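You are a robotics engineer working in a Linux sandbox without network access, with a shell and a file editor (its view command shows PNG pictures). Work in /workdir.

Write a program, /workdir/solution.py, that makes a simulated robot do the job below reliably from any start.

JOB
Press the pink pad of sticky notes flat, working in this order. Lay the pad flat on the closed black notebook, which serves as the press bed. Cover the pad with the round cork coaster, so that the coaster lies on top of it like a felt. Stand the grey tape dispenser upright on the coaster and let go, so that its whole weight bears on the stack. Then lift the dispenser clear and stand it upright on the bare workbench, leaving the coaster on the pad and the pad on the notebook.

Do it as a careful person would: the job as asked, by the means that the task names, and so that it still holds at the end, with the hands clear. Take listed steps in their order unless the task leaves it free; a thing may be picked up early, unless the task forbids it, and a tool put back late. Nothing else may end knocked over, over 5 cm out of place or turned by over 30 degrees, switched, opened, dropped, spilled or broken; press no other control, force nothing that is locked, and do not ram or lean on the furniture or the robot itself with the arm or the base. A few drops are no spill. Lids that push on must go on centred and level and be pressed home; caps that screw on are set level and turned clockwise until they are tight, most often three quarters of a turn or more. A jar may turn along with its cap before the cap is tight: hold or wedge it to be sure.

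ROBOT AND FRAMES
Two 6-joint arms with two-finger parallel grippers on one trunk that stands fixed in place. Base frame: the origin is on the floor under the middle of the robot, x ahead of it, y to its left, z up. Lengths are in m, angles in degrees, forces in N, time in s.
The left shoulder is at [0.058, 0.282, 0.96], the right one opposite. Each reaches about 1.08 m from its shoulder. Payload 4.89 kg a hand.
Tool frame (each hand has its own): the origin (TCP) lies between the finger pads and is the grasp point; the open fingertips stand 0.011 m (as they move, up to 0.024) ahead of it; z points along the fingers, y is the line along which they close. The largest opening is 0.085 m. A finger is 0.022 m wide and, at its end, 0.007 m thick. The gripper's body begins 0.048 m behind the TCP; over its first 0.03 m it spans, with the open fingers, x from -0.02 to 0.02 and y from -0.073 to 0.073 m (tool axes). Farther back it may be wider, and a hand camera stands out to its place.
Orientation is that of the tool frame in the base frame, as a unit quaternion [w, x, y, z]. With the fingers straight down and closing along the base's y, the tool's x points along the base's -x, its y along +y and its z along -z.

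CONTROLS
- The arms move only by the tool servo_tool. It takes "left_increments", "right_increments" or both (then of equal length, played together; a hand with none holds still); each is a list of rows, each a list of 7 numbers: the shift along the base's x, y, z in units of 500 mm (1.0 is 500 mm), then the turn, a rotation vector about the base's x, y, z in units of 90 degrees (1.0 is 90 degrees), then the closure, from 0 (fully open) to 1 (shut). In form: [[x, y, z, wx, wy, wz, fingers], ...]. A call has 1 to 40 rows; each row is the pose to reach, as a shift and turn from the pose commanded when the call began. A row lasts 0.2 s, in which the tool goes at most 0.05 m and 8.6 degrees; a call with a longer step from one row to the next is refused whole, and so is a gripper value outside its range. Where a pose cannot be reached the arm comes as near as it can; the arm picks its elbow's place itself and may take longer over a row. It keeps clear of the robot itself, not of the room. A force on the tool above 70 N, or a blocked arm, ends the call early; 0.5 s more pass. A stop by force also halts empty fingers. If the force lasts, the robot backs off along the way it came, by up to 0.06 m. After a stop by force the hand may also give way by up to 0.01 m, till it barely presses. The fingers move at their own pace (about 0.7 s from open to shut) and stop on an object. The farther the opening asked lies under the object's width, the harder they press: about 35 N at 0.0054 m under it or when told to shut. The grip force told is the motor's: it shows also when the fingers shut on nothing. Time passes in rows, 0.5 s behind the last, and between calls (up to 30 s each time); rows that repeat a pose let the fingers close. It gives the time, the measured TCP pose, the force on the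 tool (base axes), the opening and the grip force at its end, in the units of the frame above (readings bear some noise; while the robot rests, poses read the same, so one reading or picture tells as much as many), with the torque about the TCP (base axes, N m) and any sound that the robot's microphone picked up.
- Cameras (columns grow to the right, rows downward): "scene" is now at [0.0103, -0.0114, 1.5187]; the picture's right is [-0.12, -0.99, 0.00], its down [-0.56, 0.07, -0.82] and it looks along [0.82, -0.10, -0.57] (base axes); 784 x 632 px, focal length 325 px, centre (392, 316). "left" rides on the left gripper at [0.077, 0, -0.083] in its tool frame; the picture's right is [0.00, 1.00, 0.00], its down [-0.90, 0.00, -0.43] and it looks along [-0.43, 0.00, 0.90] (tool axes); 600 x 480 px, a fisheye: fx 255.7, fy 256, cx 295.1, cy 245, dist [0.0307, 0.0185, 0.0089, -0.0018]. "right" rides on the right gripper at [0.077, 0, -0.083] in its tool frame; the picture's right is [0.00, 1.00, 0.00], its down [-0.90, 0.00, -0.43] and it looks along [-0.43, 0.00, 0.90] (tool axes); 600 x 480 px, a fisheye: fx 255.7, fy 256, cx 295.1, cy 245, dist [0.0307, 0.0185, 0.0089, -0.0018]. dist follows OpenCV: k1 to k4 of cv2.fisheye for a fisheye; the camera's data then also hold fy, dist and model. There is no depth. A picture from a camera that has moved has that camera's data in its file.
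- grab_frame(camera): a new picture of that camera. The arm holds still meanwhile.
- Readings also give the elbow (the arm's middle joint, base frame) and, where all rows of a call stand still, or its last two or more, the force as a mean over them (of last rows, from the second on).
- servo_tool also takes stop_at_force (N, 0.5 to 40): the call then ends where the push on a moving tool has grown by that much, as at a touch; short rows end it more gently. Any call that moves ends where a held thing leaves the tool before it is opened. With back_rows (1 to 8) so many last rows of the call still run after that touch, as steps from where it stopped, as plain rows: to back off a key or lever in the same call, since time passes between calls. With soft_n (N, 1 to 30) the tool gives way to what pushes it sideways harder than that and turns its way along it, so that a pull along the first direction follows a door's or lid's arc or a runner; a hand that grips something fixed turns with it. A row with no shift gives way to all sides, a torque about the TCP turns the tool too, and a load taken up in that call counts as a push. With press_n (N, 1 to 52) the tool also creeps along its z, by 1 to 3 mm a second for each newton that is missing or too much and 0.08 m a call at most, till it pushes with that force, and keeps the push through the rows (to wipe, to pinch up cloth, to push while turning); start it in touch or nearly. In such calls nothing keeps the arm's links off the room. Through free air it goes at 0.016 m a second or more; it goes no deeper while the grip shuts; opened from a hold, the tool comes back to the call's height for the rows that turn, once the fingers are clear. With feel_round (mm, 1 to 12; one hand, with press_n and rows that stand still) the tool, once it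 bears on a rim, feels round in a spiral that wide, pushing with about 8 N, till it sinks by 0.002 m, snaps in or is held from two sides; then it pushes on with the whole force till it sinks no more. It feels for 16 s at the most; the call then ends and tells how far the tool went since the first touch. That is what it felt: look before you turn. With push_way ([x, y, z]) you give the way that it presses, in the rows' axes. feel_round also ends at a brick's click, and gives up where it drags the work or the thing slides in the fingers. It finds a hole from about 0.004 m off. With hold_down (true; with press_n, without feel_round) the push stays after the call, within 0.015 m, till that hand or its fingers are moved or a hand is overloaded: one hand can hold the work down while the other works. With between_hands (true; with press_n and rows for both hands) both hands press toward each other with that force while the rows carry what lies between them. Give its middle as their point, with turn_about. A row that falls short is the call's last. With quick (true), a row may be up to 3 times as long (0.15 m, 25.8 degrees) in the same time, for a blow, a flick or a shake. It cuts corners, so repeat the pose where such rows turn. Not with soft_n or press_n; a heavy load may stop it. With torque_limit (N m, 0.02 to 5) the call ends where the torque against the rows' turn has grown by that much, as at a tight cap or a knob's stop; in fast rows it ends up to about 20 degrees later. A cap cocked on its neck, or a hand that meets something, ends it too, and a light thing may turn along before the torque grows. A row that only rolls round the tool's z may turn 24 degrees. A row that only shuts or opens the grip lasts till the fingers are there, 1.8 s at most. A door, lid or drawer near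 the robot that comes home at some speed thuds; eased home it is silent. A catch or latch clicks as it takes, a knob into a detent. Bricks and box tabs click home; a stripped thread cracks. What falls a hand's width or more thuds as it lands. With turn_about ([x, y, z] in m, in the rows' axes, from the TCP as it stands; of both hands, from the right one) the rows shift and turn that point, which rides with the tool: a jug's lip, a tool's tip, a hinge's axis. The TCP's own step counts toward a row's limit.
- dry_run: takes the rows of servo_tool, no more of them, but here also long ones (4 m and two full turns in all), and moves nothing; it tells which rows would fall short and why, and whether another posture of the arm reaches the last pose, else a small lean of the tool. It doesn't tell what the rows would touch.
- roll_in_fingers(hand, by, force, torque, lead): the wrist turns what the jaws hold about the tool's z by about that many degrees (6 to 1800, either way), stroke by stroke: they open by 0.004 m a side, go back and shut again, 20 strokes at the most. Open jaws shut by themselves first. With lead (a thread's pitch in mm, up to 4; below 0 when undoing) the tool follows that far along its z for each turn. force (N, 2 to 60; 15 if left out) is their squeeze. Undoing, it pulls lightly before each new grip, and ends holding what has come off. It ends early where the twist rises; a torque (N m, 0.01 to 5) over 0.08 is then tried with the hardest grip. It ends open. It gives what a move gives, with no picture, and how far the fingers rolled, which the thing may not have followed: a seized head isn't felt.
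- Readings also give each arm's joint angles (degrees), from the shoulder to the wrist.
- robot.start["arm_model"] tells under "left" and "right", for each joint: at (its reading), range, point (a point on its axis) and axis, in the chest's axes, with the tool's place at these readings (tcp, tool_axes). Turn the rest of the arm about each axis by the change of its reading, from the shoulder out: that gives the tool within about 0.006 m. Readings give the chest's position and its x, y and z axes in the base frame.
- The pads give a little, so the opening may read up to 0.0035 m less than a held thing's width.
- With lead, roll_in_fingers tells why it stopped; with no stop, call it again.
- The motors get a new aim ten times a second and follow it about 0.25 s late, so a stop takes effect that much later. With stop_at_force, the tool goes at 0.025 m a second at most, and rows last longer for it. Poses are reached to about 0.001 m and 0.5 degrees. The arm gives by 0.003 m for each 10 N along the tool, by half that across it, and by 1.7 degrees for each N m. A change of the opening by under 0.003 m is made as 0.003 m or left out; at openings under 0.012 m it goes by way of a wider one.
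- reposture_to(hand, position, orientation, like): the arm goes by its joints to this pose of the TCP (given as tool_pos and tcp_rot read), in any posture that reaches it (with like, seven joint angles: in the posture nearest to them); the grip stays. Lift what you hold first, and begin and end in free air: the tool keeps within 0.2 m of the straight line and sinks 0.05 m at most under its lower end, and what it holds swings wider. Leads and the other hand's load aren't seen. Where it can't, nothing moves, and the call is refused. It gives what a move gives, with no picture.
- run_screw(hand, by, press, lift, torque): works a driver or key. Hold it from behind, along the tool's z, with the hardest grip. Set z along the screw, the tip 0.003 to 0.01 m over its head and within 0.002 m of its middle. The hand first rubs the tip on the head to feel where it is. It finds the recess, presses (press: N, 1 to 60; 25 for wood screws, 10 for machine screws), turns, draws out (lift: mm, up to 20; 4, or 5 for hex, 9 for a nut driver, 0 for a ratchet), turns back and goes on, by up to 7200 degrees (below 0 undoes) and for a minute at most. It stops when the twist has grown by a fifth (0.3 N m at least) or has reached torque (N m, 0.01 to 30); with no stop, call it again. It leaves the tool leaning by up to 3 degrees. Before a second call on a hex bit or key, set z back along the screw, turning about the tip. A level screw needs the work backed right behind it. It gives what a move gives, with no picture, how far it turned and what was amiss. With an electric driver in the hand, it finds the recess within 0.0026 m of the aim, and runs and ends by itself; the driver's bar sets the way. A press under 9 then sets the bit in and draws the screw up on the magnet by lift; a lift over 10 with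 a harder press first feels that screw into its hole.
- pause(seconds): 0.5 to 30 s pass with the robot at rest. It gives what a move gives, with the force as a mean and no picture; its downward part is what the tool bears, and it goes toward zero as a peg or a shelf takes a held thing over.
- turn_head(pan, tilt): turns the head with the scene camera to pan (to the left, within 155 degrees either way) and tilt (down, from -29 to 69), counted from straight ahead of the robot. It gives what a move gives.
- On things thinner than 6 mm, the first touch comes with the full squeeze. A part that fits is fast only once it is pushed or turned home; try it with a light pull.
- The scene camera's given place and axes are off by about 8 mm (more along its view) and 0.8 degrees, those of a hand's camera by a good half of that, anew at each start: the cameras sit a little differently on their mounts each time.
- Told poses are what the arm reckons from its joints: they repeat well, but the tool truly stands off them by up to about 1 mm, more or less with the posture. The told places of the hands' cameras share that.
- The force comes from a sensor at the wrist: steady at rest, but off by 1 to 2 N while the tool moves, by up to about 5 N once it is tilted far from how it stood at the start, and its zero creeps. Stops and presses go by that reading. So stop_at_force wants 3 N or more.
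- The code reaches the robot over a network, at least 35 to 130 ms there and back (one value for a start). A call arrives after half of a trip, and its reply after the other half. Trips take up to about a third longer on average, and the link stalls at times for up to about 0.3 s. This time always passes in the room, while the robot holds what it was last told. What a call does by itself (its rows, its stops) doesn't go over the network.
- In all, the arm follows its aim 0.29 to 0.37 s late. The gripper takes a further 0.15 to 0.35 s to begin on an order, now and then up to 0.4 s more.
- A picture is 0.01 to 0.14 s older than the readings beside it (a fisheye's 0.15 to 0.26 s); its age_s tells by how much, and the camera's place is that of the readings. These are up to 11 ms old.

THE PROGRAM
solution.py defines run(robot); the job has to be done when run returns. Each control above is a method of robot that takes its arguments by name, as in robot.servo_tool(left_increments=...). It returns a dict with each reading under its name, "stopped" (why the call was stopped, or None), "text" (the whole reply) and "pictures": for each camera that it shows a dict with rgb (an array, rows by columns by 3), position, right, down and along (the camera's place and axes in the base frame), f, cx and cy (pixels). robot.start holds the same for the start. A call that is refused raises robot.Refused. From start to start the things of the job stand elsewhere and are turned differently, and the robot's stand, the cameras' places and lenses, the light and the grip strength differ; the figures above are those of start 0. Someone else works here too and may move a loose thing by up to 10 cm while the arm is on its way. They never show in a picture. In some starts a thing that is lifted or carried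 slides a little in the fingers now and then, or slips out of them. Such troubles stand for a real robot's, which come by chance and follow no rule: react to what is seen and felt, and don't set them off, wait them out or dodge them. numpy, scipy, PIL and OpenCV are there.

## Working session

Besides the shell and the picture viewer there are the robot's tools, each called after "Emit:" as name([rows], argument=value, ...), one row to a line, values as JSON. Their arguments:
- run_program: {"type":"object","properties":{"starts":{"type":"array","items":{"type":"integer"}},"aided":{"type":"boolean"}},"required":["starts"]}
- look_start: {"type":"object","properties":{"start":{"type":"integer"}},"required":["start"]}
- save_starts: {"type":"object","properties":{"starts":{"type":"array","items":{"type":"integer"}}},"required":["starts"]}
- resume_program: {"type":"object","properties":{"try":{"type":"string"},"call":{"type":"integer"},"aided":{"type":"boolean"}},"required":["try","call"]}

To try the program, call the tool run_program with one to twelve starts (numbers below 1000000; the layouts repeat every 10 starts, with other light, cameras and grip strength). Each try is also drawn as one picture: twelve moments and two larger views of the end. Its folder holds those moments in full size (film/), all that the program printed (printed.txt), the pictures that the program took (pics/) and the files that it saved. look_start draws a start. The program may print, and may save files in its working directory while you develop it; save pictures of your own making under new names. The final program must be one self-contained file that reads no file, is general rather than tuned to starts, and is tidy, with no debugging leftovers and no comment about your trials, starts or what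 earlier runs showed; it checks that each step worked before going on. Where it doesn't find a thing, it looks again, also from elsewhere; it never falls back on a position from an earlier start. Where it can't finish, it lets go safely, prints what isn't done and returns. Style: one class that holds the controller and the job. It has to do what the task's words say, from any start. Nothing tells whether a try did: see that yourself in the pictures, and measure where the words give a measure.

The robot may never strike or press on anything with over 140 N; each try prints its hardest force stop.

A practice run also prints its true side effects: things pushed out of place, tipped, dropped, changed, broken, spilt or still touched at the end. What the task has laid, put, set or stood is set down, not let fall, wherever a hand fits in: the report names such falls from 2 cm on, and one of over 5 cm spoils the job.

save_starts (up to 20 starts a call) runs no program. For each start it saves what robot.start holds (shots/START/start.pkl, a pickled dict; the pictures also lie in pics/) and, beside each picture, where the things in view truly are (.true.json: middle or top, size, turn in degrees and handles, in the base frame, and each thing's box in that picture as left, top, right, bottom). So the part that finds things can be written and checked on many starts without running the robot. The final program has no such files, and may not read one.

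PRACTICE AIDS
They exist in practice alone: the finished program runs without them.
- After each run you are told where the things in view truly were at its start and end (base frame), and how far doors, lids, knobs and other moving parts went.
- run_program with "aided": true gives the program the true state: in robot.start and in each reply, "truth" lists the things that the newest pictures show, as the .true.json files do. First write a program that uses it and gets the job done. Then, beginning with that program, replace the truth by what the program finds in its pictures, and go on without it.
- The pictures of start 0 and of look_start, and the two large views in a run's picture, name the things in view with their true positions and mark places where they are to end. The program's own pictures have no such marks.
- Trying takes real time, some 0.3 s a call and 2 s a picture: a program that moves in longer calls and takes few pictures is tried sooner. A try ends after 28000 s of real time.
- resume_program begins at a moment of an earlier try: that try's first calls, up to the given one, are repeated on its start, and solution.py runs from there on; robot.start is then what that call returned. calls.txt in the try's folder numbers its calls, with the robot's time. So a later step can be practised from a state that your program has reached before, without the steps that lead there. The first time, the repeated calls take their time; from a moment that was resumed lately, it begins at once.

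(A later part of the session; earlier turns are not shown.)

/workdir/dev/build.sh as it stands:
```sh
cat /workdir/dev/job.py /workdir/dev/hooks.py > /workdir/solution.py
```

Emit:
run_program(starts=[26,29], aided=true)

```text
start 26: the program ran to its end; ended at 350 s after 221 calls; force stops 0; side effects: none; picture: runs/018_start26/film.png
truly, at the start (base frame, m): sticky notes middle [0.766, -0.462, 0.765], turned -121.0 degrees; notebook middle [0.743, 0.004, 0.766], turned 96.0 degrees; coaster middle [0.777, 0.157, 0.763], turned 88.0 degrees; tape dispenser middle [0.719, 0.332, 0.796], turned 99.0 degrees; plywood workbench top [1.02, -0.1, 0.76], turned 180.0 degrees
truly, at the end (base frame, m): sticky notes middle [0.741, 0.002, 0.778], turned -85.0 degrees; notebook middle [0.743, 0.004, 0.766], turned 96.0 degrees; coaster middle [0.742, 0.002, 0.786], turned 83.0 degrees; tape dispenser middle [0.729, 0.373, 0.796], turned 99.0 degrees; plywood workbench top [1.02, -0.1, 0.76], turned 180.0 degrees; teal memory stick middle [0.964, -0.06, 0.764], turned -108.0 degrees; orange memory stick middle [0.972, -0.023, 0.764], turned -76.0 degrees; remote power key middle [1.007, -0.127, 0.771], slid to -0.0 (shut 0.0, open 0.002); light strip remote middle [0.99, -0.155, 0.765], turned 180.0 degrees; remote colour key middle [0.995, -0.157, 0.771], slid to -0.0 (shut 0.0, open 0.002); remote dim key middle [0.982, -0.188, 0.771], slid to -0.0 (shut 0.0, open 0.002); mobile phone middle [1.015, 0.087, 0.764], turned -156.0 degrees; rechargeable battery middle [1.006, -0.252, 0.771], turned -176.0 degrees; rechargeable battery middle [1.013, -0.269, 0.771], turned -177.0 degrees; battery tray middle [1.01, -0.29, 0.767], turned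 180.0 degrees; rechargeable battery middle [1.007, -0.297, 0.771], turned -12.0 degrees
truly, parts that move: copier power key slides from 0 (shut) to 2 (open) mm: -0 at the start, -0 to -0 on the way, -0 at the end; remote dim key slides from 0 (shut) to 2 (open) mm: -0 at the start, -0 to -0 on the way, -0 at the end; remote colour key slides from 0 (shut) to 2 (open) mm: -0 at the start, -0 to -0 on the way, -0 at the end; remote power key slides from 0 (shut) to 2 (open) mm: -0 at the start, -0 to -0 on the way, -0 at the end; copier copy key slides from 0 (shut) to 2 (open) mm: -0 at the start, -0 to -0 on the way, -0 at the end; copier erase key slides from 0 (shut) to 2 (open) mm: -0 at the start, -0 to -0 on the way, -0 at the end
The pad has been pressed.

start 29: the program ran to its end; ended at 331 s after 207 calls; force stops 0; side effects: none; picture: runs/018_start29/film.png
truly, at the start (base frame, m): sticky notes middle [0.827, -0.256, 0.765], turned -165.0 degrees; notebook middle [0.76, -0.09, 0.766], turned 180.0 degrees; coaster middle [0.817, 0.094, 0.763], turned 98.0 degrees; tape dispenser middle [0.745, 0.272, 0.796], turned -64.0 degrees; plywood workbench top [0.97, -0.15, 0.76], turned 180.0 degrees; mobile phone middle [0.965, 0.037, 0.764], turned -156.0 degrees; orange memory stick middle [0.922, -0.073, 0.764], turned -76.0 degrees
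truly, at the end (base frame, m): sticky notes middle [0.756, -0.092, 0.778], turned 180.0 degrees; notebook middle [0.76, -0.09, 0.766], turned 180.0 degrees; coaster middle [0.757, -0.091, 0.786], turned 100.0 degrees; tape dispenser middle [0.745, 0.293, 0.796], turned -64.0 degrees; plywood workbench top [0.97, -0.15, 0.76], turned 180.0 degrees; orange memory stick middle [0.922, -0.073, 0.764], turned -76.0 degrees; teal memory stick middle [0.914, -0.11, 0.764], turned -108.0 degrees; remote power key middle [0.957, -0.177, 0.771], slid to -0.0 (shut 0.0, open 0.002); mobile phone middle [0.965, 0.037, 0.764], turned -156.0 degrees; remote colour key middle [0.945, -0.207, 0.771], slid to -0.0 (shut 0.0, open 0.002); light strip remote middle [0.94, -0.205, 0.765], turned 180.0 degrees; remote dim key middle [0.932, -0.238, 0.771], slid to -0.0 (shut 0.0, open 0.002); rechargeable battery middle [0.956, -0.301, 0.771], turned -176.0 degrees; wireless charging pad middle [1.072, -0.15, 0.764], turned 180.0 degrees; rechargeable battery middle [0.963, -0.318, 0.771], turned -177.0 degrees; sponge middle [1.1, 0.005, 0.776]
truly, parts that move: remote dim key slides from 0 (shut) to 2 (open) mm: -0 at the start, -0 to -0 on the way, -0 at the end; remote colour key slides from 0 (shut) to 2 (open) mm: -0 at the start, -0 to -0 on the way, -0 at the end; remote power key slides from 0 (shut) to 2 (open) mm: -0 at the start, -0 to -0 on the way, -0 at the end
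The pad has been pressed.
```

```bash
cd /workdir; sh dev/build.sh
```

```text
(no output)
```

Emit:
run_program(starts=[130,131,132,133,134,135,136,137,138,139])

```text
start 130: the program ran to its end; ended at 369 s after 222 calls; force stops 0; side effects: none; picture: runs/019_start130/film.png
truly, at the start (base frame, m): sticky notes middle [0.831, -0.413, 0.765], turned 109.0 degrees; notebook middle [0.727, -0.048, 0.766], turned 11.0 degrees; coaster middle [0.679, 0.202, 0.763], turned 73.0 degrees; tape dispenser middle [0.8, 0.433, 0.796], turned -67.0 degrees; plywood workbench top [0.97, -0.1, 0.76], turned 180.0 degrees; remote dim key middle [0.932, -0.188, 0.771], slid to -0.0 (shut 0.0, open 0.002); teal memory stick middle [0.914, -0.06, 0.764], turned -108.0 degrees; light strip remote middle [0.94, -0.155, 0.765], turned 180.0 degrees; remote colour key middle [0.945, -0.157, 0.771], slid to -0.0 (shut 0.0, open 0.002); remote power key middle [0.957, -0.127, 0.771], slid to -0.0 (shut 0.0, open 0.002); orange memory stick middle [0.922, -0.023, 0.764], turned -76.0 degrees; rechargeable battery middle [0.956, -0.251, 0.771], turned -176.0 degrees; rechargeable battery middle [0.963, -0.268, 0.771], turned -177.0 degrees; rechargeable battery middle [0.957, -0.297, 0.771], turned -12.0 degrees; battery tray middle [0.96, -0.29, 0.767], turned 180.0 degrees; microfibre cloth middle [1.043, 0.395, 0.763], its own corners [[1.149, 0.53, 0.763], [0.911, 0.501, 0.763], [0.936, 0.26, 0.764], [1.179, 0.288, 0.764]], 100% lying open
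truly, at the end (base frame, m): sticky notes middle [0.728, -0.053, 0.778], turned 101.0 degrees; notebook middle [0.727, -0.048, 0.766], turned 11.0 degrees; coaster middle [0.728, -0.054, 0.786], turned 77.0 degrees; tape dispenser middle [0.801, 0.433, 0.796], turned -67.0 degrees; plywood workbench top [0.97, -0.1, 0.76], turned 180.0 degrees; teal memory stick middle [0.914, -0.06, 0.764], turned -108.0 degrees; orange memory stick middle [0.922, -0.023, 0.764], turned -76.0 degrees; remote power key middle [0.957, -0.127, 0.771], slid to -0.0 (shut 0.0, open 0.002); remote colour key middle [0.945, -0.157, 0.771], slid to -0.0 (shut 0.0, open 0.002); light strip remote middle [0.94, -0.155, 0.765], turned 180.0 degrees; mobile phone middle [0.965, 0.087, 0.764], turned -156.0 degrees; remote dim key middle [0.932, -0.188, 0.771], slid to -0.0 (shut 0.0, open 0.002); rechargeable battery middle [0.956, -0.251, 0.771], turned -176.0 degrees; rechargeable battery middle [0.963, -0.268, 0.771], turned -177.0 degrees; wireless charging pad middle [1.072, -0.1, 0.764], turned 180.0 degrees; sponge middle [1.1, 0.055, 0.776]
truly, parts that move: remote dim key slides from 0 (shut) to 2 (open) mm: -0 at the start, -0 to -0 on the way, -0 at the end; remote colour key slides from 0 (shut) to 2 (open) mm: -0 at the start, -0 to -0 on the way, -0 at the end; remote power key slides from 0 (shut) to 2 (open) mm: -0 at the start, -0 to -0 on the way, -0 at the end; copier power key slides from 0 (shut) to 2 (open) mm: -0 at the start, -0 to -0 on the way, -0 at the end; copier copy key slides from 0 (shut) to 2 (open) mm: -0 at the start, -0 to -0 on the way, -0 at the end
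While trying to cover the pad with the coaster: the coaster has been moved.
The pad has been pressed.

start 131: the program ran to its end; ended at 379 s after 254 calls; force stops 0; side effects: none; picture: runs/019_start131/film.png
truly, at the start (base frame, m): sticky notes middle [0.681, -0.277, 0.765], turned -175.0 degrees; notebook middle [0.743, 0.062, 0.766], turned -105.0 degrees; coaster middle [0.706, 0.255, 0.763], turned 88.0 degrees; tape dispenser middle [0.71, 0.463, 0.796], turned -39.0 degrees; plywood workbench top [0.97, -0.05, 0.76], turned 180.0 degrees; rechargeable battery middle [0.956, -0.201, 0.771], turned -176.0 degrees; light strip remote middle [0.94, -0.105, 0.765], turned 180.0 degrees; rechargeable battery middle [0.957, -0.247, 0.771], turned -12.0 degrees; rechargeable battery middle [0.963, -0.218, 0.771], turned -177.0 degrees
truly, at the end (base frame, m): sticky notes middle [0.742, 0.061, 0.778], turned 167.0 degrees; notebook middle [0.743, 0.062, 0.766], turned -105.0 degrees; coaster middle [0.743, 0.061, 0.786], turned 85.0 degrees; tape dispenser middle [0.768, 0.491, 0.796], turned -41.0 degrees; plywood workbench top [0.97, -0.05, 0.76], turned 180.0 degrees; orange memory stick middle [0.922, 0.027, 0.764], turned -76.0 degrees; teal memory stick middle [0.914, -0.01, 0.764], turned -108.0 degrees; remote power key middle [0.957, -0.077, 0.771], slid to -0.0 (shut 0.0, open 0.002); remote colour key middle [0.945, -0.107, 0.771], slid to -0.0 (shut 0.0, open 0.002); mobile phone middle [0.965, 0.137, 0.764], turned -156.0 degrees; light strip remote middle [0.94, -0.105, 0.765], turned 180.0 degrees; remote dim key middle [0.932, -0.138, 0.771], slid to -0.0 (shut 0.0, open 0.002); rechargeable battery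 middle [0.956, -0.201, 0.771], turned -176.0 degrees; rechargeable battery middle [0.963, -0.218, 0.771], turned -177.0 degrees; wireless charging pad middle [1.072, -0.05, 0.764], turned 180.0 degrees; sponge middle [1.1, 0.105, 0.776]
truly, parts that move: copier power key slides from 0 (shut) to 2 (open) mm: -0 at the start, -0 to -0 on the way, -0 at the end; copier copy key slides from 0 (shut) to 2 (open) mm: -0 at the start, -0 to -0 on the way, -0 at the end; remote dim key slides from 0 (shut) to 2 (open) mm: -0 at the start, -0 to -0 on the way, -0 at the end; remote colour key slides from 0 (shut) to 2 (open) mm: -0 at the start, -0 to -0 on the way, -0 at the end; remote power key slides from 0 (shut) to 2 (open) mm: -0 at the start, -0 to -0 on the way, -0 at the end
While trying to lay the pad on the notebook: the pad slipped on the way.
While trying to stand the dispenser on the coaster: the dispenser has been moved.
While trying to stand the dispenser on the coaster: the dispenser slipped on the way.
The pad has been pressed.

start 132: the program ran to its end; ended at 359 s after 228 calls; force stops 0; side effects: none; picture: runs/019_start132/film.png
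truly, at the start (base frame, m): sticky notes middle [0.713, -0.42, 0.765], turned -108.0 degrees; notebook middle [0.739, -0.108, 0.766], turned 95.0 degrees; coaster middle [0.747, 0.094, 0.763], turned -56.0 degrees; tape dispenser middle [0.748, 0.329, 0.796], turned -86.0 degrees; plywood workbench top [0.97, -0.15, 0.76], turned -180.0 degrees
truly, at the end (base frame, m): sticky notes middle [0.738, -0.104, 0.778], turned -84.0 degrees; notebook middle [0.739, -0.108, 0.766], turned 95.0 degrees; coaster middle [0.739, -0.104, 0.786], turned -49.0 degrees; tape dispenser middle [0.748, 0.33, 0.796], turned -86.0 degrees; plywood workbench top [0.97, -0.15, 0.76], turned -180.0 degrees; teal memory stick middle [0.914, -0.11, 0.764], turned -108.0 degrees; orange memory stick middle [0.922, -0.072, 0.764], turned -76.0 degrees; remote power key middle [0.957, -0.176, 0.771], slid to -0.0 (shut 0.0, open 0.002); remote colour key middle [0.945, -0.207, 0.771], slid to -0.0 (shut 0.0, open 0.002); light strip remote middle [0.94, -0.205, 0.765], turned -180.0 degrees; remote dim key middle [0.932, -0.237, 0.771], slid to -0.0 (shut 0.0, open 0.002); mobile phone middle [0.965, 0.037, 0.764], turned -156.0 degrees; rechargeable battery middle [0.956, -0.301, 0.771], turned -176.0 degrees; rechargeable battery middle [0.963, -0.318, 0.771], turned -177.0 degrees; wireless charging pad middle [1.072, -0.15, 0.764], turned -180.0 degrees; battery tray middle [0.96, -0.34, 0.767], turned -180.0 degrees
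truly, parts that move: copier power key slides from 0 (shut) to 2 (open) mm: -0 at the start, -0 to -0 on the way, -0 at the end; remote dim key slides from 0 (shut) to 2 (open) mm: -0 at the start, -0 to -0 on the way, -0 at the end; remote colour key slides from 0 (shut) to 2 (open) mm: -0 at the start, -0 to -0 on the way, -0 at the end; remote power key slides from 0 (shut) to 2 (open) mm: -0 at the start, -0 to -0 on the way, -0 at the end
While trying to lay the pad on the notebook: the pad slipped on the way.
The pad has been pressed.

start 133: the program ran to its end; ended at 351 s after 215 calls; force stops 0; side effects: none; picture: runs/019_start133/film.png
truly, at the start (base frame, m): sticky notes middle [0.753, -0.415, 0.765], turned 21.0 degrees; notebook middle [0.735, -0.201, 0.766], turned -108.0 degrees; coaster middle [0.801, 0.299, 0.763], turned -36.0 degrees; tape dispenser middle [0.66, 0.327, 0.796], turned -70.0 degrees; plywood workbench top [0.97, -0.1, 0.76], turned 180.0 degrees; remote dim key middle [0.932, -0.188, 0.771], slid to -0.0 (shut 0.0, open 0.002); mobile phone middle [0.965, 0.087, 0.764], turned -156.0 degrees; remote colour key middle [0.945, -0.157, 0.771], slid to -0.0 (shut 0.0, open 0.002); light strip remote middle [0.94, -0.155, 0.765], turned 180.0 degrees; teal memory stick middle [0.914, -0.06, 0.764], turned -108.0 degrees; rechargeable battery middle [0.956, -0.251, 0.771], turned -176.0 degrees; remote power key middle [0.957, -0.127, 0.771], slid to -0.0 (shut 0.0, open 0.002); rechargeable battery middle [0.963, -0.268, 0.771], turned -177.0 degrees; rechargeable battery middle [0.957, -0.297, 0.771], turned -12.0 degrees; orange memory stick middle [0.922, -0.023, 0.764], turned -76.0 degrees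; battery tray middle [0.96, -0.29, 0.767], turned 180.0 degrees
truly, at the end (base frame, m): sticky notes middle [0.715, -0.177, 0.778], turned -17.0 degrees; notebook middle [0.735, -0.201, 0.766], turned -108.0 degrees; coaster middle [0.715, -0.176, 0.786], turned -32.0 degrees; tape dispenser middle [0.681, 0.326, 0.796], turned -69.0 degrees; plywood workbench top [0.97, -0.1, 0.76], turned 180.0 degrees; remote dim key middle [0.932, -0.188, 0.771], slid to -0.0 (shut 0.0, open 0.002); remote colour key middle [0.945, -0.157, 0.771], slid to -0.0 (shut 0.0, open 0.002); light strip remote middle [0.94, -0.155, 0.765], turned 180.0 degrees; remote power key middle [0.957, -0.127, 0.771], slid to -0.0 (shut 0.0, open 0.002); rechargeable battery middle [0.956, -0.251, 0.771], turned -176.0 degrees; teal memory stick middle [0.914, -0.06, 0.764], turned -108.0 degrees; rechargeable battery middle [0.963, -0.268, 0.771], turned -177.0 degrees; rechargeable battery middle [0.957, -0.297, 0.771], turned -12.0 degrees; battery tray middle [0.96, -0.29, 0.767], turned 180.0 degrees; orange memory stick middle [0.922, -0.023, 0.764], turned -76.0 degrees; rechargeable battery middle [0.964, -0.326, 0.771], turned -167.0 degrees
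truly, parts that move: remote dim key slides from 0 (shut) to 2 (open) mm: -0 at the start, -0 to -0 on the way, -0 at the end; remote colour key slides from 0 (shut) to 2 (open) mm: -0 at the start, -0 to -0 on the way, -0 at the end; remote power key slides from 0 (shut) to 2 (open) mm: -0 at the start, -0 to -0 on the way, -0 at the end; copier power key slides from 0 (shut) to 2 (open) mm: -0 at the start, -0 to -0 on the way, -0 at the end; copier copy key slides from 0 (shut) to 2 (open) mm: -0 at the start, -0 to -0 on the way, -0 at the end; copier erase key slides from 0 (shut) to 2 (open) mm: -0 at the start, -0 to -0 on the way, -0 at the end
The pad has been pressed.

start 134: the program ran to its end; ended at 441 s after 261 calls; force stops 0; side effects: none; picture: runs/019_start134/film.png
truly, at the start (base frame, m): sticky notes middle [0.767, -0.213, 0.765], turned -76.0 degrees; notebook middle [0.758, -0.002, 0.766], turned 101.0 degrees; coaster middle [0.765, 0.216, 0.763], turned -80.0 degrees; tape dispenser middle [0.786, 0.467, 0.796], turned 78.0 degrees; plywood workbench top [1.02, -0.1, 0.76], turned 180.0 degrees; light strip remote middle [0.99, -0.155, 0.765], turned 180.0 degrees; teal memory stick middle [0.964, -0.06, 0.764], turned -108.0 degrees; rechargeable battery middle [1.006, -0.252, 0.771], turned -176.0 degrees
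truly, at the end (base frame, m): sticky notes middle [0.751, -0.008, 0.778], turned -79.0 degrees; notebook middle [0.758, -0.002, 0.766], turned 101.0 degrees; coaster middle [0.755, 0.002, 0.786], turned -80.0 degrees; tape dispenser middle [0.777, 0.446, 0.796], turned 78.0 degrees; plywood workbench top [1.02, -0.1, 0.76], turned 180.0 degrees; teal memory stick middle [0.964, -0.06, 0.764], turned -108.0 degrees; orange memory stick middle [0.972, -0.023, 0.764], turned -76.0 degrees; remote power key middle [1.007, -0.127, 0.771], slid to -0.0 (shut 0.0, open 0.002); light strip remote middle [0.99, -0.155, 0.765], turned 180.0 degrees; remote colour key middle [0.995, -0.157, 0.771], slid to -0.0 (shut 0.0, open 0.002); remote dim key middle [0.982, -0.188, 0.771], slid to -0.0 (shut 0.0, open 0.002); mobile phone middle [1.015, 0.087, 0.764], turned -156.0 degrees; rechargeable battery middle [1.006, -0.252, 0.771], turned -176.0 degrees; rechargeable battery middle [1.013, -0.269, 0.771], turned -177.0 degrees; battery tray middle [1.01, -0.29, 0.767], turned 180.0 degrees; rechargeable battery middle [1.007, -0.297, 0.771], turned -12.0 degrees
truly, parts that move: copier power key slides from 0 (shut) to 2 (open) mm: -0 at the start, -0 to -0 on the way, -0 at the end; remote dim key slides from 0 (shut) to 2 (open) mm: -0 at the start, -0 to -0 on the way, -0 at the end; remote colour key slides from 0 (shut) to 2 (open) mm: -0 at the start, -0 to -0 on the way, -0 at the end; remote power key slides from 0 (shut) to 2 (open) mm: -0 at the start, -0 to -0 on the way, -0 at the end
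While trying to stand the dispenser on the bare bench: the dispenser slid in the fingers.
While trying to stand the dispenser on the bare bench: the dispenser slid in the fingers.
The pad has been pressed.

start 135: the program ran to its end; ended at 385 s after 239 calls; force stops 0; side effects: none; picture: runs/019_start135/film.png
truly, at the start (base frame, m): sticky notes middle [0.803, -0.496, 0.765], turned -100.0 degrees; notebook middle [0.743, -0.146, 0.766], turned 50.0 degrees; coaster middle [0.81, 0.151, 0.763], turned -12.0 degrees; tape dispenser middle [0.704, 0.419, 0.796], turned -2.0 degrees; plywood workbench top [0.97, -0.15, 0.76], turned 180.0 degrees; remote dim key middle [0.932, -0.238, 0.771], slid to -0.0 (shut 0.0, open 0.002); remote colour key middle [0.945, -0.207, 0.771], slid to -0.0 (shut 0.0, open 0.002); light strip remote middle [0.94, -0.205, 0.765], turned 180.0 degrees; teal memory stick middle [0.914, -0.11, 0.764], turned -108.0 degrees; rechargeable battery middle [0.956, -0.301, 0.771], turned -176.0 degrees; remote power key middle [0.957, -0.177, 0.771], slid to -0.0 (shut 0.0, open 0.002); rechargeable battery middle [0.963, -0.318, 0.771], turned -177.0 degrees; rechargeable battery middle [0.957, -0.347, 0.771], turned -12.0 degrees; battery tray middle [0.96, -0.34, 0.767], turned 180.0 degrees; orange memory stick middle [0.922, -0.073, 0.764], turned -76.0 degrees; rechargeable battery middle [0.964, -0.376, 0.771], turned -167.0 degrees
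truly, at the end (base frame, m): sticky notes middle [0.742, -0.143, 0.778], turned -130.0 degrees; notebook middle [0.743, -0.146, 0.766], turned 50.0 degrees; coaster middle [0.742, -0.143, 0.786], turned -12.0 degrees; tape dispenser middle [0.724, 0.418, 0.796], turned -2.0 degrees; plywood workbench top [0.97, -0.15, 0.76], turned 180.0 degrees; teal memory stick middle [0.914, -0.11, 0.764], turned -108.0 degrees; orange memory stick middle [0.922, -0.073, 0.764], turned -76.0 degrees; remote power key middle [0.957, -0.177, 0.771], slid to -0.0 (shut 0.0, open 0.002); remote colour key middle [0.945, -0.207, 0.771], slid to -0.0 (shut 0.0, open 0.002); light strip remote middle [0.94, -0.205, 0.765], turned 180.0 degrees; remote dim key middle [0.932, -0.238, 0.771], slid to -0.0 (shut 0.0, open 0.002); mobile phone middle [0.965, 0.037, 0.764], turned -156.0 degrees; rechargeable battery middle [0.956, -0.301, 0.771], turned -176.0 degrees; rechargeable battery middle [0.963, -0.318, 0.771], turned -177.0 degrees; rechargeable battery middle [0.957, -0.347, 0.771], turned -12.0 degrees; battery tray middle [0.96, -0.34, 0.767], turned 180.0 degrees
truly, parts that move: remote dim key slides from 0 (shut) to 2 (open) mm: -0 at the start, -0 to -0 on the way, -0 at the end; remote colour key slides from 0 (shut) to 2 (open) mm: -0 at the start, -0 to -0 on the way, -0 at the end; remote power key slides from 0 (shut) to 2 (open) mm: -0 at the start, -0 to -0 on the way, -0 at the end; copier power key slides from 0 (shut) to 2 (open) mm: -0 at the start, -0 to -0 on the way, -0 at the end; copier copy key slides from 0 (shut) to 2 (open) mm: -0 at the start, -0 to -0 on the way, -0 at the end; copier erase key slides from 0 (shut) to 2 (open) mm: -0 at the start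, -0 to -0 on the way, -0 at the end
While trying to stand the dispenser on the bare bench: the dispenser slid in the fingers.
The pad has been pressed.

start 136: the program ran to its end; ended at 325 s after 206 calls; force stops 0; side effects: none; picture: runs/019_start136/film.png
truly, at the start (base frame, m): sticky notes middle [0.766, -0.462, 0.765], turned -121.0 degrees; notebook middle [0.743, 0.004, 0.766], turned 96.0 degrees; coaster middle [0.777, 0.157, 0.763], turned 88.0 degrees; tape dispenser middle [0.719, 0.332, 0.796], turned 99.0 degrees; plywood workbench top [1.02, -0.1, 0.76], turned 180.0 degrees; mobile phone middle [1.015, 0.087, 0.764], turned -156.0 degrees
truly, at the end (base frame, m): sticky notes middle [0.743, 0.006, 0.778], turned -84.0 degrees; notebook middle [0.743, 0.004, 0.766], turned 96.0 degrees; coaster middle [0.746, 0.005, 0.786], turned 88.0 degrees; tape dispenser middle [0.731, 0.331, 0.796], turned 99.0 degrees; plywood workbench top [1.02, -0.1, 0.76], turned 180.0 degrees; teal memory stick middle [0.964, -0.06, 0.764], turned -108.0 degrees; orange memory stick middle [0.972, -0.023, 0.764], turned -76.0 degrees; remote power key middle [1.007, -0.127, 0.771], slid to -0.0 (shut 0.0, open 0.002); light strip remote middle [0.99, -0.155, 0.765], turned 180.0 degrees; remote colour key middle [0.995, -0.157, 0.771], slid to -0.0 (shut 0.0, open 0.002); remote dim key middle [0.982, -0.188, 0.771], slid to -0.0 (shut 0.0, open 0.002); mobile phone middle [1.015, 0.087, 0.764], turned -156.0 degrees; rechargeable battery middle [1.006, -0.252, 0.771], turned -176.0 degrees; rechargeable battery middle [1.013, -0.269, 0.771], turned -177.0 degrees; battery tray middle [1.01, -0.29, 0.767], turned 180.0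 degrees; rechargeable battery middle [1.007, -0.297, 0.771], turned -12.0 degrees
truly, parts that move: remote dim key slides from 0 (shut) to 2 (open) mm: -0 at the start, -0 to -0 on the way, -0 at the end; remote colour key slides from 0 (shut) to 2 (open) mm: -0 at the start, -0 to -0 on the way, -0 at the end; remote power key slides from 0 (shut) to 2 (open) mm: -0 at the start, -0 to -0 on the way, -0 at the end; copier power key slides from 0 (shut) to 2 (open) mm: -0 at the start, -0 to -0 on the way, -0 at the end; copier copy key slides from 0 (shut) to 2 (open) mm: -0 at the start, -0 to -0 on the way, -0 at the end; copier erase key slides from 0 (shut) to 2 (open) mm: -0 at the start, -0 to -0 on the way, -0 at the end
The pad has been pressed.

start 137: the program ran to its end; ended at 317 s after 192 calls; force stops 0; side effects: none; picture: runs/019_start137/film.png
truly, at the start (base frame, m): sticky notes middle [0.677, -0.329, 0.765], turned -88.0 degrees; notebook middle [0.739, -0.073, 0.766], turned 82.0 degrees; coaster middle [0.698, 0.109, 0.763], turned -129.0 degrees; tape dispenser middle [0.827, 0.157, 0.796], turned 96.0 degrees; plywood workbench top [0.97, -0.1, 0.76], turned 180.0 degrees; mobile phone middle [0.965, 0.087, 0.764], turned -156.0 degrees; rechargeable battery middle [0.957, -0.297, 0.771], turned -12.0 degrees; rechargeable battery middle [0.964, -0.326, 0.771], turned -167.0 degrees; rechargeable battery middle [0.956, -0.251, 0.771], turned -176.0 degrees; battery tray middle [0.96, -0.29, 0.767], turned 180.0 degrees; remote dim key middle [0.932, -0.188, 0.771], slid to -0.0 (shut 0.0, open 0.002); rechargeable battery middle [0.963, -0.268, 0.771], turned -177.0 degrees; orange memory stick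 middle [0.922, -0.023, 0.764], turned -76.0 degrees; spare drive middle [0.959, -0.443, 0.763], turned 22.0 degrees; teal memory stick middle [0.914, -0.06, 0.764], turned -108.0 degrees; light strip remote middle [0.94, -0.155, 0.765], turned 180.0 degrees
truly, at the end (base frame, m): sticky notes middle [0.733, -0.075, 0.778], turned -98.0 degrees; notebook middle [0.739, -0.073, 0.766], turned 82.0 degrees; coaster middle [0.733, -0.076, 0.786], turned -126.0 degrees; tape dispenser middle [0.827, 0.157, 0.796], turned 96.0 degrees; plywood workbench top [0.97, -0.1, 0.76], turned 180.0 degrees; teal memory stick middle [0.914, -0.06, 0.764], turned -108.0 degrees; orange memory stick middle [0.922, -0.023, 0.764], turned -76.0 degrees; remote power key middle [0.957, -0.127, 0.771], slid to -0.0 (shut 0.0, open 0.002); remote colour key middle [0.945, -0.157, 0.771], slid to -0.0 (shut 0.0, open 0.002); light strip remote middle [0.94, -0.155, 0.765], turned 180.0 degrees; remote dim key middle [0.932, -0.188, 0.771], slid to -0.0 (shut 0.0, open 0.002); mobile phone middle [0.965, 0.087, 0.764], turned -156.0 degrees; rechargeable battery middle [0.956, -0.251, 0.771], turned -176.0 degrees; rechargeable battery middle [0.963, -0.268, 0.771], turned -177.0 degrees; wireless charging pad middle [1.072, -0.1, 0.764], turned 180.0 degrees; battery tray middle [0.96, -0.29, 0.767], turned 180.0 degrees
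truly, parts that move: remote dim key slides from 0 (shut) to 2 (open) mm: -0 at the start, -0 to -0 on the way, -0 at the end; copier power key slides from 0 (shut) to 2 (open) mm: -0 at the start, -0 to -0 on the way, -0 at the end; remote colour key slides from 0 (shut) to 2 (open) mm: -0 at the start, -0 to -0 on the way, -0 at the end; remote power key slides from 0 (shut) to 2 (open) mm: -0 at the start, -0 to -0 on the way, -0 at the end
The pad has been pressed.

start 138: the program ran to its end; ended at 617 s after 373 calls; force stops 0; side effects: none; picture: runs/019_start138/film.png
truly, at the start (base frame, m): sticky notes middle [0.837, -0.193, 0.765], turned 61.0 degrees; notebook middle [0.758, 0.034, 0.766], turned -84.0 degrees; coaster middle [0.753, 0.209, 0.763], turned 157.0 degrees; tape dispenser middle [0.731, 0.458, 0.796], turned 61.0 degrees; plywood workbench top [0.97, -0.05, 0.76], turned 180.0 degrees; remote dim key middle [0.932, -0.138, 0.771], slid to -0.0 (shut 0.0, open 0.002); light strip remote middle [0.94, -0.105, 0.765], turned 180.0 degrees; remote colour key middle [0.945, -0.107, 0.771], slid to -0.0 (shut 0.0, open 0.002); rechargeable battery middle [0.956, -0.201, 0.771], turned -176.0 degrees; rechargeable battery middle [0.957, -0.247, 0.771], turned -12.0 degrees; rechargeable battery middle [0.963, -0.218, 0.771], turned -177.0 degrees; battery tray middle [0.96, -0.24, 0.767], turned 180.0 degrees; teal memory stick middle [0.914, -0.01, 0.764], turned -108.0 degrees; remote power key middle [0.957, -0.077, 0.771], slid to -0.0 (shut 0.0, open 0.002); rechargeable battery middle [0.964, -0.276, 0.771], turned -167.0 degrees; orange memory stick middle [0.922, 0.027, 0.764], turned -76.0 degrees
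truly, at the end (base frame, m): sticky notes middle [0.763, -0.136, 0.765], turned 60.0 degrees; notebook middle [0.758, 0.034, 0.766], turned -84.0 degrees; coaster middle [0.753, 0.209, 0.763], turned 157.0 degrees; tape dispenser middle [0.731, 0.458, 0.796], turned 61.0 degrees; plywood workbench top [0.97, -0.05, 0.76], turned 180.0 degrees; orange memory stick middle [0.922, 0.027, 0.764], turned -76.0 degrees; teal memory stick middle [0.914, -0.01, 0.764], turned -108.0 degrees; mobile phone middle [0.965, 0.137, 0.764], turned -156.0 degrees; remote power key middle [0.957, -0.077, 0.771], slid to -0.0 (shut 0.0, open 0.002); remote colour key middle [0.945, -0.107, 0.771], slid to -0.0 (shut 0.0, open 0.002); light strip remote middle [0.94, -0.105, 0.765], turned 180.0 degrees; remote dim key middle [0.932, -0.138, 0.771], slid to -0.0 (shut 0.0, open 0.002); rechargeable battery middle [0.956, -0.201, 0.771], turned -176.0 degrees; sponge middle [1.1, 0.105, 0.776]; wireless charging pad middle [1.072, -0.05, 0.764], turned 180.0 degrees; rechargeable battery middle [0.963, -0.218, 0.771], turned -177.0 degrees
truly, parts that move: remote dim key slides from 0 (shut) to 2 (open) mm: -0 at the start, -0 to -0 on the way, -0 at the end; remote colour key slides from 0 (shut) to 2 (open) mm: -0 at the start, -0 to -0 on the way, -0 at the end; remote power key slides from 0 (shut) to 2 (open) mm: -0 at the start, -0 to -0 on the way, -0 at the end; copier power key slides from 0 (shut) to 2 (open) mm: -0 at the start, -0 to -0 on the way, -0 at the end; copier copy key slides from 0 (shut) to 2 (open) mm: -0 at the start, -0 to -0 on the way, -0 at the end; spray bottle trigger turns from 0 (shut) to 20 (open) degrees: -0 at the start, -0 to -0 on the way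, -0 at the end
While trying to lay the pad on the notebook: the jaws missed the pad.
While trying to lay the pad on the notebook: the jaws missed the pad.
While trying to lay the pad on the notebook: the jaws missed the pad.
While trying to lay the pad on the notebook: the jaws missed the pad.
While trying to lay the pad on the notebook: the jaws missed the pad.
While trying to lay the pad on the notebook: the jaws missed the pad.
While trying to lay the pad on the notebook: the jaws missed the pad.
While trying to lay the pad on the notebook: the jaws missed the pad.
While trying to lay the pad on the notebook: the jaws missed the pad.
While trying to lay the pad on the notebook: the jaws missed the pad.
While trying to lay the pad on the notebook: the jaws missed the pad.
While trying to lay the pad on the notebook: the jaws missed the pad.
While trying to lay the pad on the notebook: the jaws missed the pad.
While trying to lay the pad on the notebook: the jaws missed the pad.
While trying to lay the pad on the notebook: the jaws missed the pad.
While trying to lay the pad on the notebook: the jaws missed the pad.
Not done: lay the pad on the notebook; cover the pad with the coaster; stand the dispenser on the coaster; stand the dispenser on the bare bench.

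start 139: the program ran to its end; ended at 318 s after 195 calls; force stops 0; side effects: none; picture: runs/019_start139/film.png
truly, at the start (base frame, m): sticky notes middle [0.827, -0.256, 0.765], turned -165.0 degrees; notebook middle [0.76, -0.09, 0.766], turned 180.0 degrees; coaster middle [0.817, 0.094, 0.763], turned 98.0 degrees; tape dispenser middle [0.745, 0.272, 0.796], turned -64.0 degrees; plywood workbench top [0.97, -0.15, 0.76], turned 180.0 degrees; remote dim key middle [0.932, -0.238, 0.771], slid to -0.0 (shut 0.0, open 0.002); remote colour key middle [0.945, -0.207, 0.771], slid to -0.0 (shut 0.0, open 0.002); light strip remote middle [0.94, -0.205, 0.765], turned 180.0 degrees; rechargeable battery middle [0.956, -0.301, 0.771], turned -176.0 degrees; rechargeable battery middle [0.963, -0.318, 0.771], turned -177.0 degrees; remote power key middle [0.957, -0.177, 0.771], slid to -0.0 (shut 0.0, open 0.002); rechargeable battery middle [0.957, -0.347, 0.771], turned -12.0 degrees; teal memory stick middle [0.914, -0.11, 0.764], turned -108.0 degrees; battery tray middle [0.96, -0.34, 0.767], turned 180.0 degrees; rechargeable battery middle [0.964, -0.376, 0.771], turned -167.0 degrees; orange memory stick middle [0.922, -0.073, 0.764], turned -76.0 degrees
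truly, at the end (base frame, m): sticky notes middle [0.755, -0.096, 0.778], turned 180.0 degrees; notebook middle [0.76, -0.09, 0.766], turned 180.0 degrees; coaster middle [0.755, -0.097, 0.786], turned 99.0 degrees; tape dispenser middle [0.744, 0.272, 0.796], turned -63.0 degrees; plywood workbench top [0.97, -0.15, 0.76], turned 180.0 degrees; orange memory stick middle [0.922, -0.073, 0.764], turned -76.0 degrees; teal memory stick middle [0.914, -0.11, 0.764], turned -108.0 degrees; remote power key middle [0.957, -0.177, 0.771], slid to -0.0 (shut 0.0, open 0.002); mobile phone middle [0.965, 0.037, 0.764], turned -156.0 degrees; remote colour key middle [0.945, -0.207, 0.771], slid to -0.0 (shut 0.0, open 0.002); light strip remote middle [0.94, -0.205, 0.765], turned 180.0 degrees; remote dim key middle [0.932, -0.238, 0.771], slid to -0.0 (shut 0.0, open 0.002); rechargeable battery middle [0.956, -0.301, 0.771], turned -176.0 degrees; wireless charging pad middle [1.072, -0.15, 0.764], turned 180.0 degrees; rechargeable battery middle [0.963, -0.318, 0.771], turned -177.0 degrees; sponge middle [1.1, 0.005, 0.776]
truly, parts that move: remote dim key slides from 0 (shut) to 2 (open) mm: -0 at the start, -0 to -0 on the way, -0 at the end; remote colour key slides from 0 (shut) to 2 (open) mm: -0 at the start, -0 to -0 on the way, -0 at the end; remote power key slides from 0 (shut) to 2 (open) mm: -0 at the start, -0 to -0 on the way, -0 at the end
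The pad has been pressed.
```

```bash
cd /workdir; sed -n 1,130p runs/019_start138/log.txt | cut -c1-190
```

```text
  1 3s servo l9 [0.7792, 0.3801, 0.9901] F[0.0, 0.5, 0.1] w0.0853 g0.0 r9 [0.7798, -0.4, 0.99] F[0.3, -0.1, -0.1] w0.0853 g0.0  
  2 pic left
  3 pic right
  4 5s servo l9 [0.7806, 0.1197, 0.9899] F[0.2, 1.1, 0.3] w0.0853 g0.0 r9 [0.7806, -0.1392, 0.99] F[0.5, -0.3, 0.3] w0.0853 g0.1  
  5 pic left
  6 pic right
>> measure_bench
   bench 0.7630999999999999
      see notebook [7.5300e-01 5.2000e-02 9.0671e+01] foot 0.763 score 0.93 n 34 
      see notebook [7.5500e-01 3.2000e-02 8.9572e+01] foot 0.763 score 0.93 n 41 
      see notebook [7.5800e-01 2.3000e-02 9.6102e+01] foot 0.763 score 0.94 n 38 
      see pad [ 0.836 -0.195 60.947] foot 0.763 score 0.98 n 72 
      see pad [ 0.832 -0.184 60.268] foot 0.763 score 0.99 n 72 
      see pad [ 0.837 -0.191 60.823] foot 0.763 score 1.00 n 72 
      see coaster [0.752 0.215 0.001] foot 0.763 score 0.97 n 72 
      see coaster [ 0.755  0.204 -0.   ] foot 0.763 score 0.98 n 72 
      see coaster [ 0.754  0.205 -0.001] foot 0.763 score 0.98 n 72 
      see dispenser [ 0.729  0.447 60.867] foot 0.763 score 0.98 n 72 
      see dispenser [  0.893  -0.524 100.143] foot 0.763 score 0.54 n 23 
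      see dispenser [ 0.729  0.435 64.739] foot 0.763 score 0.89 n 65 
>> touch_bench
  7 10s servo l14 [0.4997, 0.4997, 0.9833] F[-0.3, -0.1, 0.5] w0.0853 g0.0  
  8 12s servo r5 [0.7419, -0.1401, 0.9129] F[0.1, -0.2, 0.6] w0.0202 g0.1  
  9 14s servo r6 [0.7421, -0.1405, 0.8232] F[0.4, 0.1, 0.5] w0.0202 g0.0  
 10 16s servo r20 [0.7424, -0.1403, 0.794] F[-0.4, -0.4, 1.6] w0.0202 g0.2  stopped in row 10 (right hand): TOUCH; t
 11 17s servo r1 [0.742, -0.1405, 0.7979] F[0.2, -0.2, 0.4] w0.0202 g0.0  
 12 19s servo r27 [0.7424, -0.1405, 0.7939] F[0.1, 0.2, 0.5] w0.0202 g0.6  stopped in row 6 (right hand): TOUCH; th
   bench 0.7689780139137785
>> lay_pad
 13 21s servo r6 [0.7422, -0.1404, 0.9188] F[-0.1, 0.0, 0.1] w0.0202 g0.1  
 14 23s servo r8 [0.7922, 0.0569, 0.9591] F[-0.1, -0.7, 0.3] w0.0853 g0.1  
 15 pic right
      see notebook [7.5700e-01 3.1000e-02 8.9075e+01] foot 0.769 score 0.91 n 37 
>> calibrate right
 16 27s servo r16 [0.8374, -0.1913, 0.9295] F[0.1, 0.1, 0.3] w0.0853 g0.0  
 17 pic right
      see pad [ 0.767 -0.136 60.483] foot 0.769 score 0.98 n 72 
 18 31s servo r15 [0.8315, -0.1099, 0.9582] F[0.3, -0.2, 0.3] w0.0853 g0.2  
 19 pic right
      see pad [ 0.764 -0.134 60.455] foot 0.769 score 0.99 n 72 
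 20 35s servo r14 [0.7554, -0.1049, 0.9194] F[0.1, -0.3, 0.3] w0.0853 g0.0  
 21 36s servo r3 [0.7545, -0.1051, 0.8988] F[0.3, -0.6, 0.3] w0.0853 g0.0  
 22 pic right
      see pad [ 0.761 -0.136 60.508] foot 0.769 score 0.98 n 72 
   mount [-2.8  0.7 -6.   2.4 -3.1 -1. ]
 23 37s servo r1 [0.7545, -0.105, 0.9195] F[-0.1, -0.4, -0.3] w0.0853 g0.0  
 24 41s servo r14 [0.8197, -0.1135, 0.9585] F[0.0, 0.4, 0.0] w0.0853 g0.0  
 25 pic right
      see pad [ 0.763 -0.136 60.605] foot 0.769 score 1.00 n 72 
>> grasp right pad 60.60481475630535 0 0.0166189300593787 0.073 0.0
 26 43s servo r8 [0.763, -0.1357, 0.9191] F[0.0, -0.2, -0.2] w0.0853 g0.1  
 27 46s servo r7 [0.7627, -0.1366, 0.8091] F[0.0, -0.3, 0.4] w0.0853 g0.0  
 28 pic right
      see pad [ 0.762 -0.138 60.325] foot 0.769 score 0.99 n 52 
 29 47s servo r3 [0.7625, -0.1373, 0.8092] F[0.1, 0.2, -0.1] w0.0853 g0.1  
 30 49s servo r6 [0.7622, -0.1372, 0.7854] F[0.1, 0.0, 0.2] w0.0853 g0.0  
 31 51s servo r4 [0.762, -0.1373, 0.7855] F[0.3, 0.0, 0.6] w0.0731 g0.1  
!! grasp RuntimeError('the jaws missed the pad')
!! lay_pad RuntimeError('the jaws missed the pad')
>> recover
 32 53s servo r4 [0.762, -0.1373, 0.7855] F[0.4, 0.0, 0.2] w0.0853 g0.2  
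 33 55s servo r6 [0.762, -0.1373, 0.9189] F[0.0, 0.3, -0.1] w0.0853 g0.0  
>> check_things
 34 58s servo r14 [0.5, -0.4996, 0.9894] F[0.4, 0.2, 0.0] w0.0853 g0.0  
 35 61s servo l10 [0.7887, 0.4497, 0.9586] F[-0.6, 0.9, 0.4] w0.0853 g0.0  
 36 pic left
      see dispenser [ 0.727  0.447 59.89 ] foot 0.769 score 0.92 n 53 
 37 64s servo l9 [0.812, 0.1862, 0.9597] F[-0.1, 0.8, -0.3] w0.0853 g0.3  
 38 pic left
      see coaster [0.755 0.206 0.   ] foot 0.769 score 0.96 n 72 
 39 67s servo l14 [0.5003, 0.4998, 0.9886] F[0.5, 0.3, 0.1] w0.0853 g0.0  
 40 71s servo r15 [0.8176, -0.115, 0.9585] F[0.3, -0.4, -0.2] w0.0853 g0.1  
 41 pic right
      see pad [ 0.763 -0.136 60.565] foot 0.769 score 1.00 n 72 
 42 73s servo r7 [0.7946, 0.0552, 0.9592] F[0.2, -0.2, -0.1] w0.0853 g0.0  
 43 pic right
      see notebook [7.5700e-01 3.1000e-02 9.6078e+01] foot 0.769 score 0.94 n 60 
>> lay_pad
 44 75s servo r3 [0.7946, 0.0553, 0.9594] F[0.2, -0.3, -0.2] w0.0853 g0.0  
 45 pic right
      see notebook [7.5600e-01 3.5000e-02 9.6785e+01] foot 0.769 score 0.94 n 56 
 46 77s servo r7 [0.8193, -0.1135, 0.9585] F[0.5, 0.4, 0.0] w0.0853 g0.0  
 47 pic right
      see pad [ 0.763 -0.136 60.723] foot 0.769 score 1.00 n 72 
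>> grasp right pad 60.72313495577082 0 0.0166189300593787 0.073 0.0
 48 80s servo r8 [0.7623, -0.136, 0.9191] F[0.7, -0.2, 0.3] w0.0853 g0.0  
 49 82s servo r7 [0.7635, -0.1359, 0.8089] F[0.2, 0.0, 0.1] w0.0853 g0.0  
 50 pic right
      see pad [ 0.762 -0.138 60.195] foot 0.769 score 0.99 n 52 
 51 83s servo r3 [0.7624, -0.138, 0.8092] F[0.3, 0.5, 0.4] w0.0853 g0.0  
 52 85s servo r6 [0.7625, -0.1379, 0.7858] F[0.2, 0.0, 0.0] w0.0853 g0.0  
 53 87s servo r4 [0.7625, -0.1379, 0.7858] F[0.1, 0.0, 0.2] w0.0731 g0.0  
!! grasp RuntimeError('the jaws missed the pad')
!! lay_pad RuntimeError('the jaws missed the pad')
>> recover
 54 89s servo r4 [0.7625, -0.1379, 0.7858] F[0.1, 0.0, 0.2] w0.0853 g0.1  
 55 91s servo r6 [0.7623, -0.138, 0.9192] F[-0.3, -0.5, 0.1] w0.0853 g0.0  
>> check_things
 56 94s servo r14 [0.4996, -0.4998, 0.9891] F[0.3, 0.2, 0.2] w0.0853 g0.0  
 57 97s servo l10 [0.7868, 0.4491, 0.959] F[-0.4, 0.1, 0.0] w0.0853 g0.0  
 58 pic left
      see dispenser [ 0.732  0.456 60.177] foot 0.769 score 0.92 n 54 
 59 100s servo l9 [0.8123, 0.1889, 0.9593] F[-0.4, 0.5, 0.2] w0.0853 g0.1  
 60 pic left
      see coaster [0.754 0.207 0.001] foot 0.769 score 0.96 n 72 
 61 104s servo l14 [0.4999, 0.4998, 0.9889] F[0.3, 0.1, -0.4] w0.0853 g0.0  
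 62 107s servo r15 [0.8177, -0.1155, 0.9587] F[-0.1, 0.1, -0.3] w0.0853 g0.1  
 63 pic right
      see pad [ 0.763 -0.136 60.515] foot 0.769 score 1.00 n 72 
 64 110s servo r7 [0.7908, 0.0577, 0.9588] F[0.1, -0.1, 0.1] w0.0853 g0.0  
 65 pic right
      see notebook [7.5700e-01 3.1000e-02 9.6186e+01] foot 0.769 score 0.94 n 58 
>> lay_pad
 66 111s servo r3 [0.7954, 0.0557, 0.9597] F[-0.4, -0.1, -0.2] w0.0853 g0.1  
 67 pic right
      see notebook [7.5700e-01 3.1000e-02 9.5921e+01] foot 0.769 score 0.94 n 58 
 68 113s servo r7 [0.8183, -0.1132, 0.9588] F[0.2, 0.2, 0.2] w0.0853 g0.0  
 69 pic right
      see pad [ 0.763 -0.136 60.518] foot 0.769 score 1.00 n 72 
>> grasp right pad 60.51758890913887 0 0.0166189300593787 0.073 0.0
 70 116s servo r8 [0.7635, -0.1364, 0.9189] F[-0.1, 0.2, 0.3] w0.0853 g0.1  
 71 118s servo r7 [0.7631, -0.1362, 0.8085] F[0.1, 0.1, -0.2] w0.0853 g0.0  
 72 pic right
      see pad [ 0.762 -0.137 60.313] foot 0.769 score 0.99 n 52 
 73 120s servo r3 [0.7618, -0.1369, 0.8099] F[0.3, 0.0, 0.2] w0.0853 g0.0  
 74 121s servo r6 [0.7621, -0.1372, 0.7859] F[0.1, 0.0, 0.4] w0.0853 g0.0  
 75 123s servo r4 [0.7621, -0.1373, 0.7859] F[0.1, -0.2, 0.6] w0.0731 g0.0  
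!! grasp RuntimeError('the jaws missed the pad')
!! lay_pad RuntimeError('the jaws missed the pad')
>> recover
```

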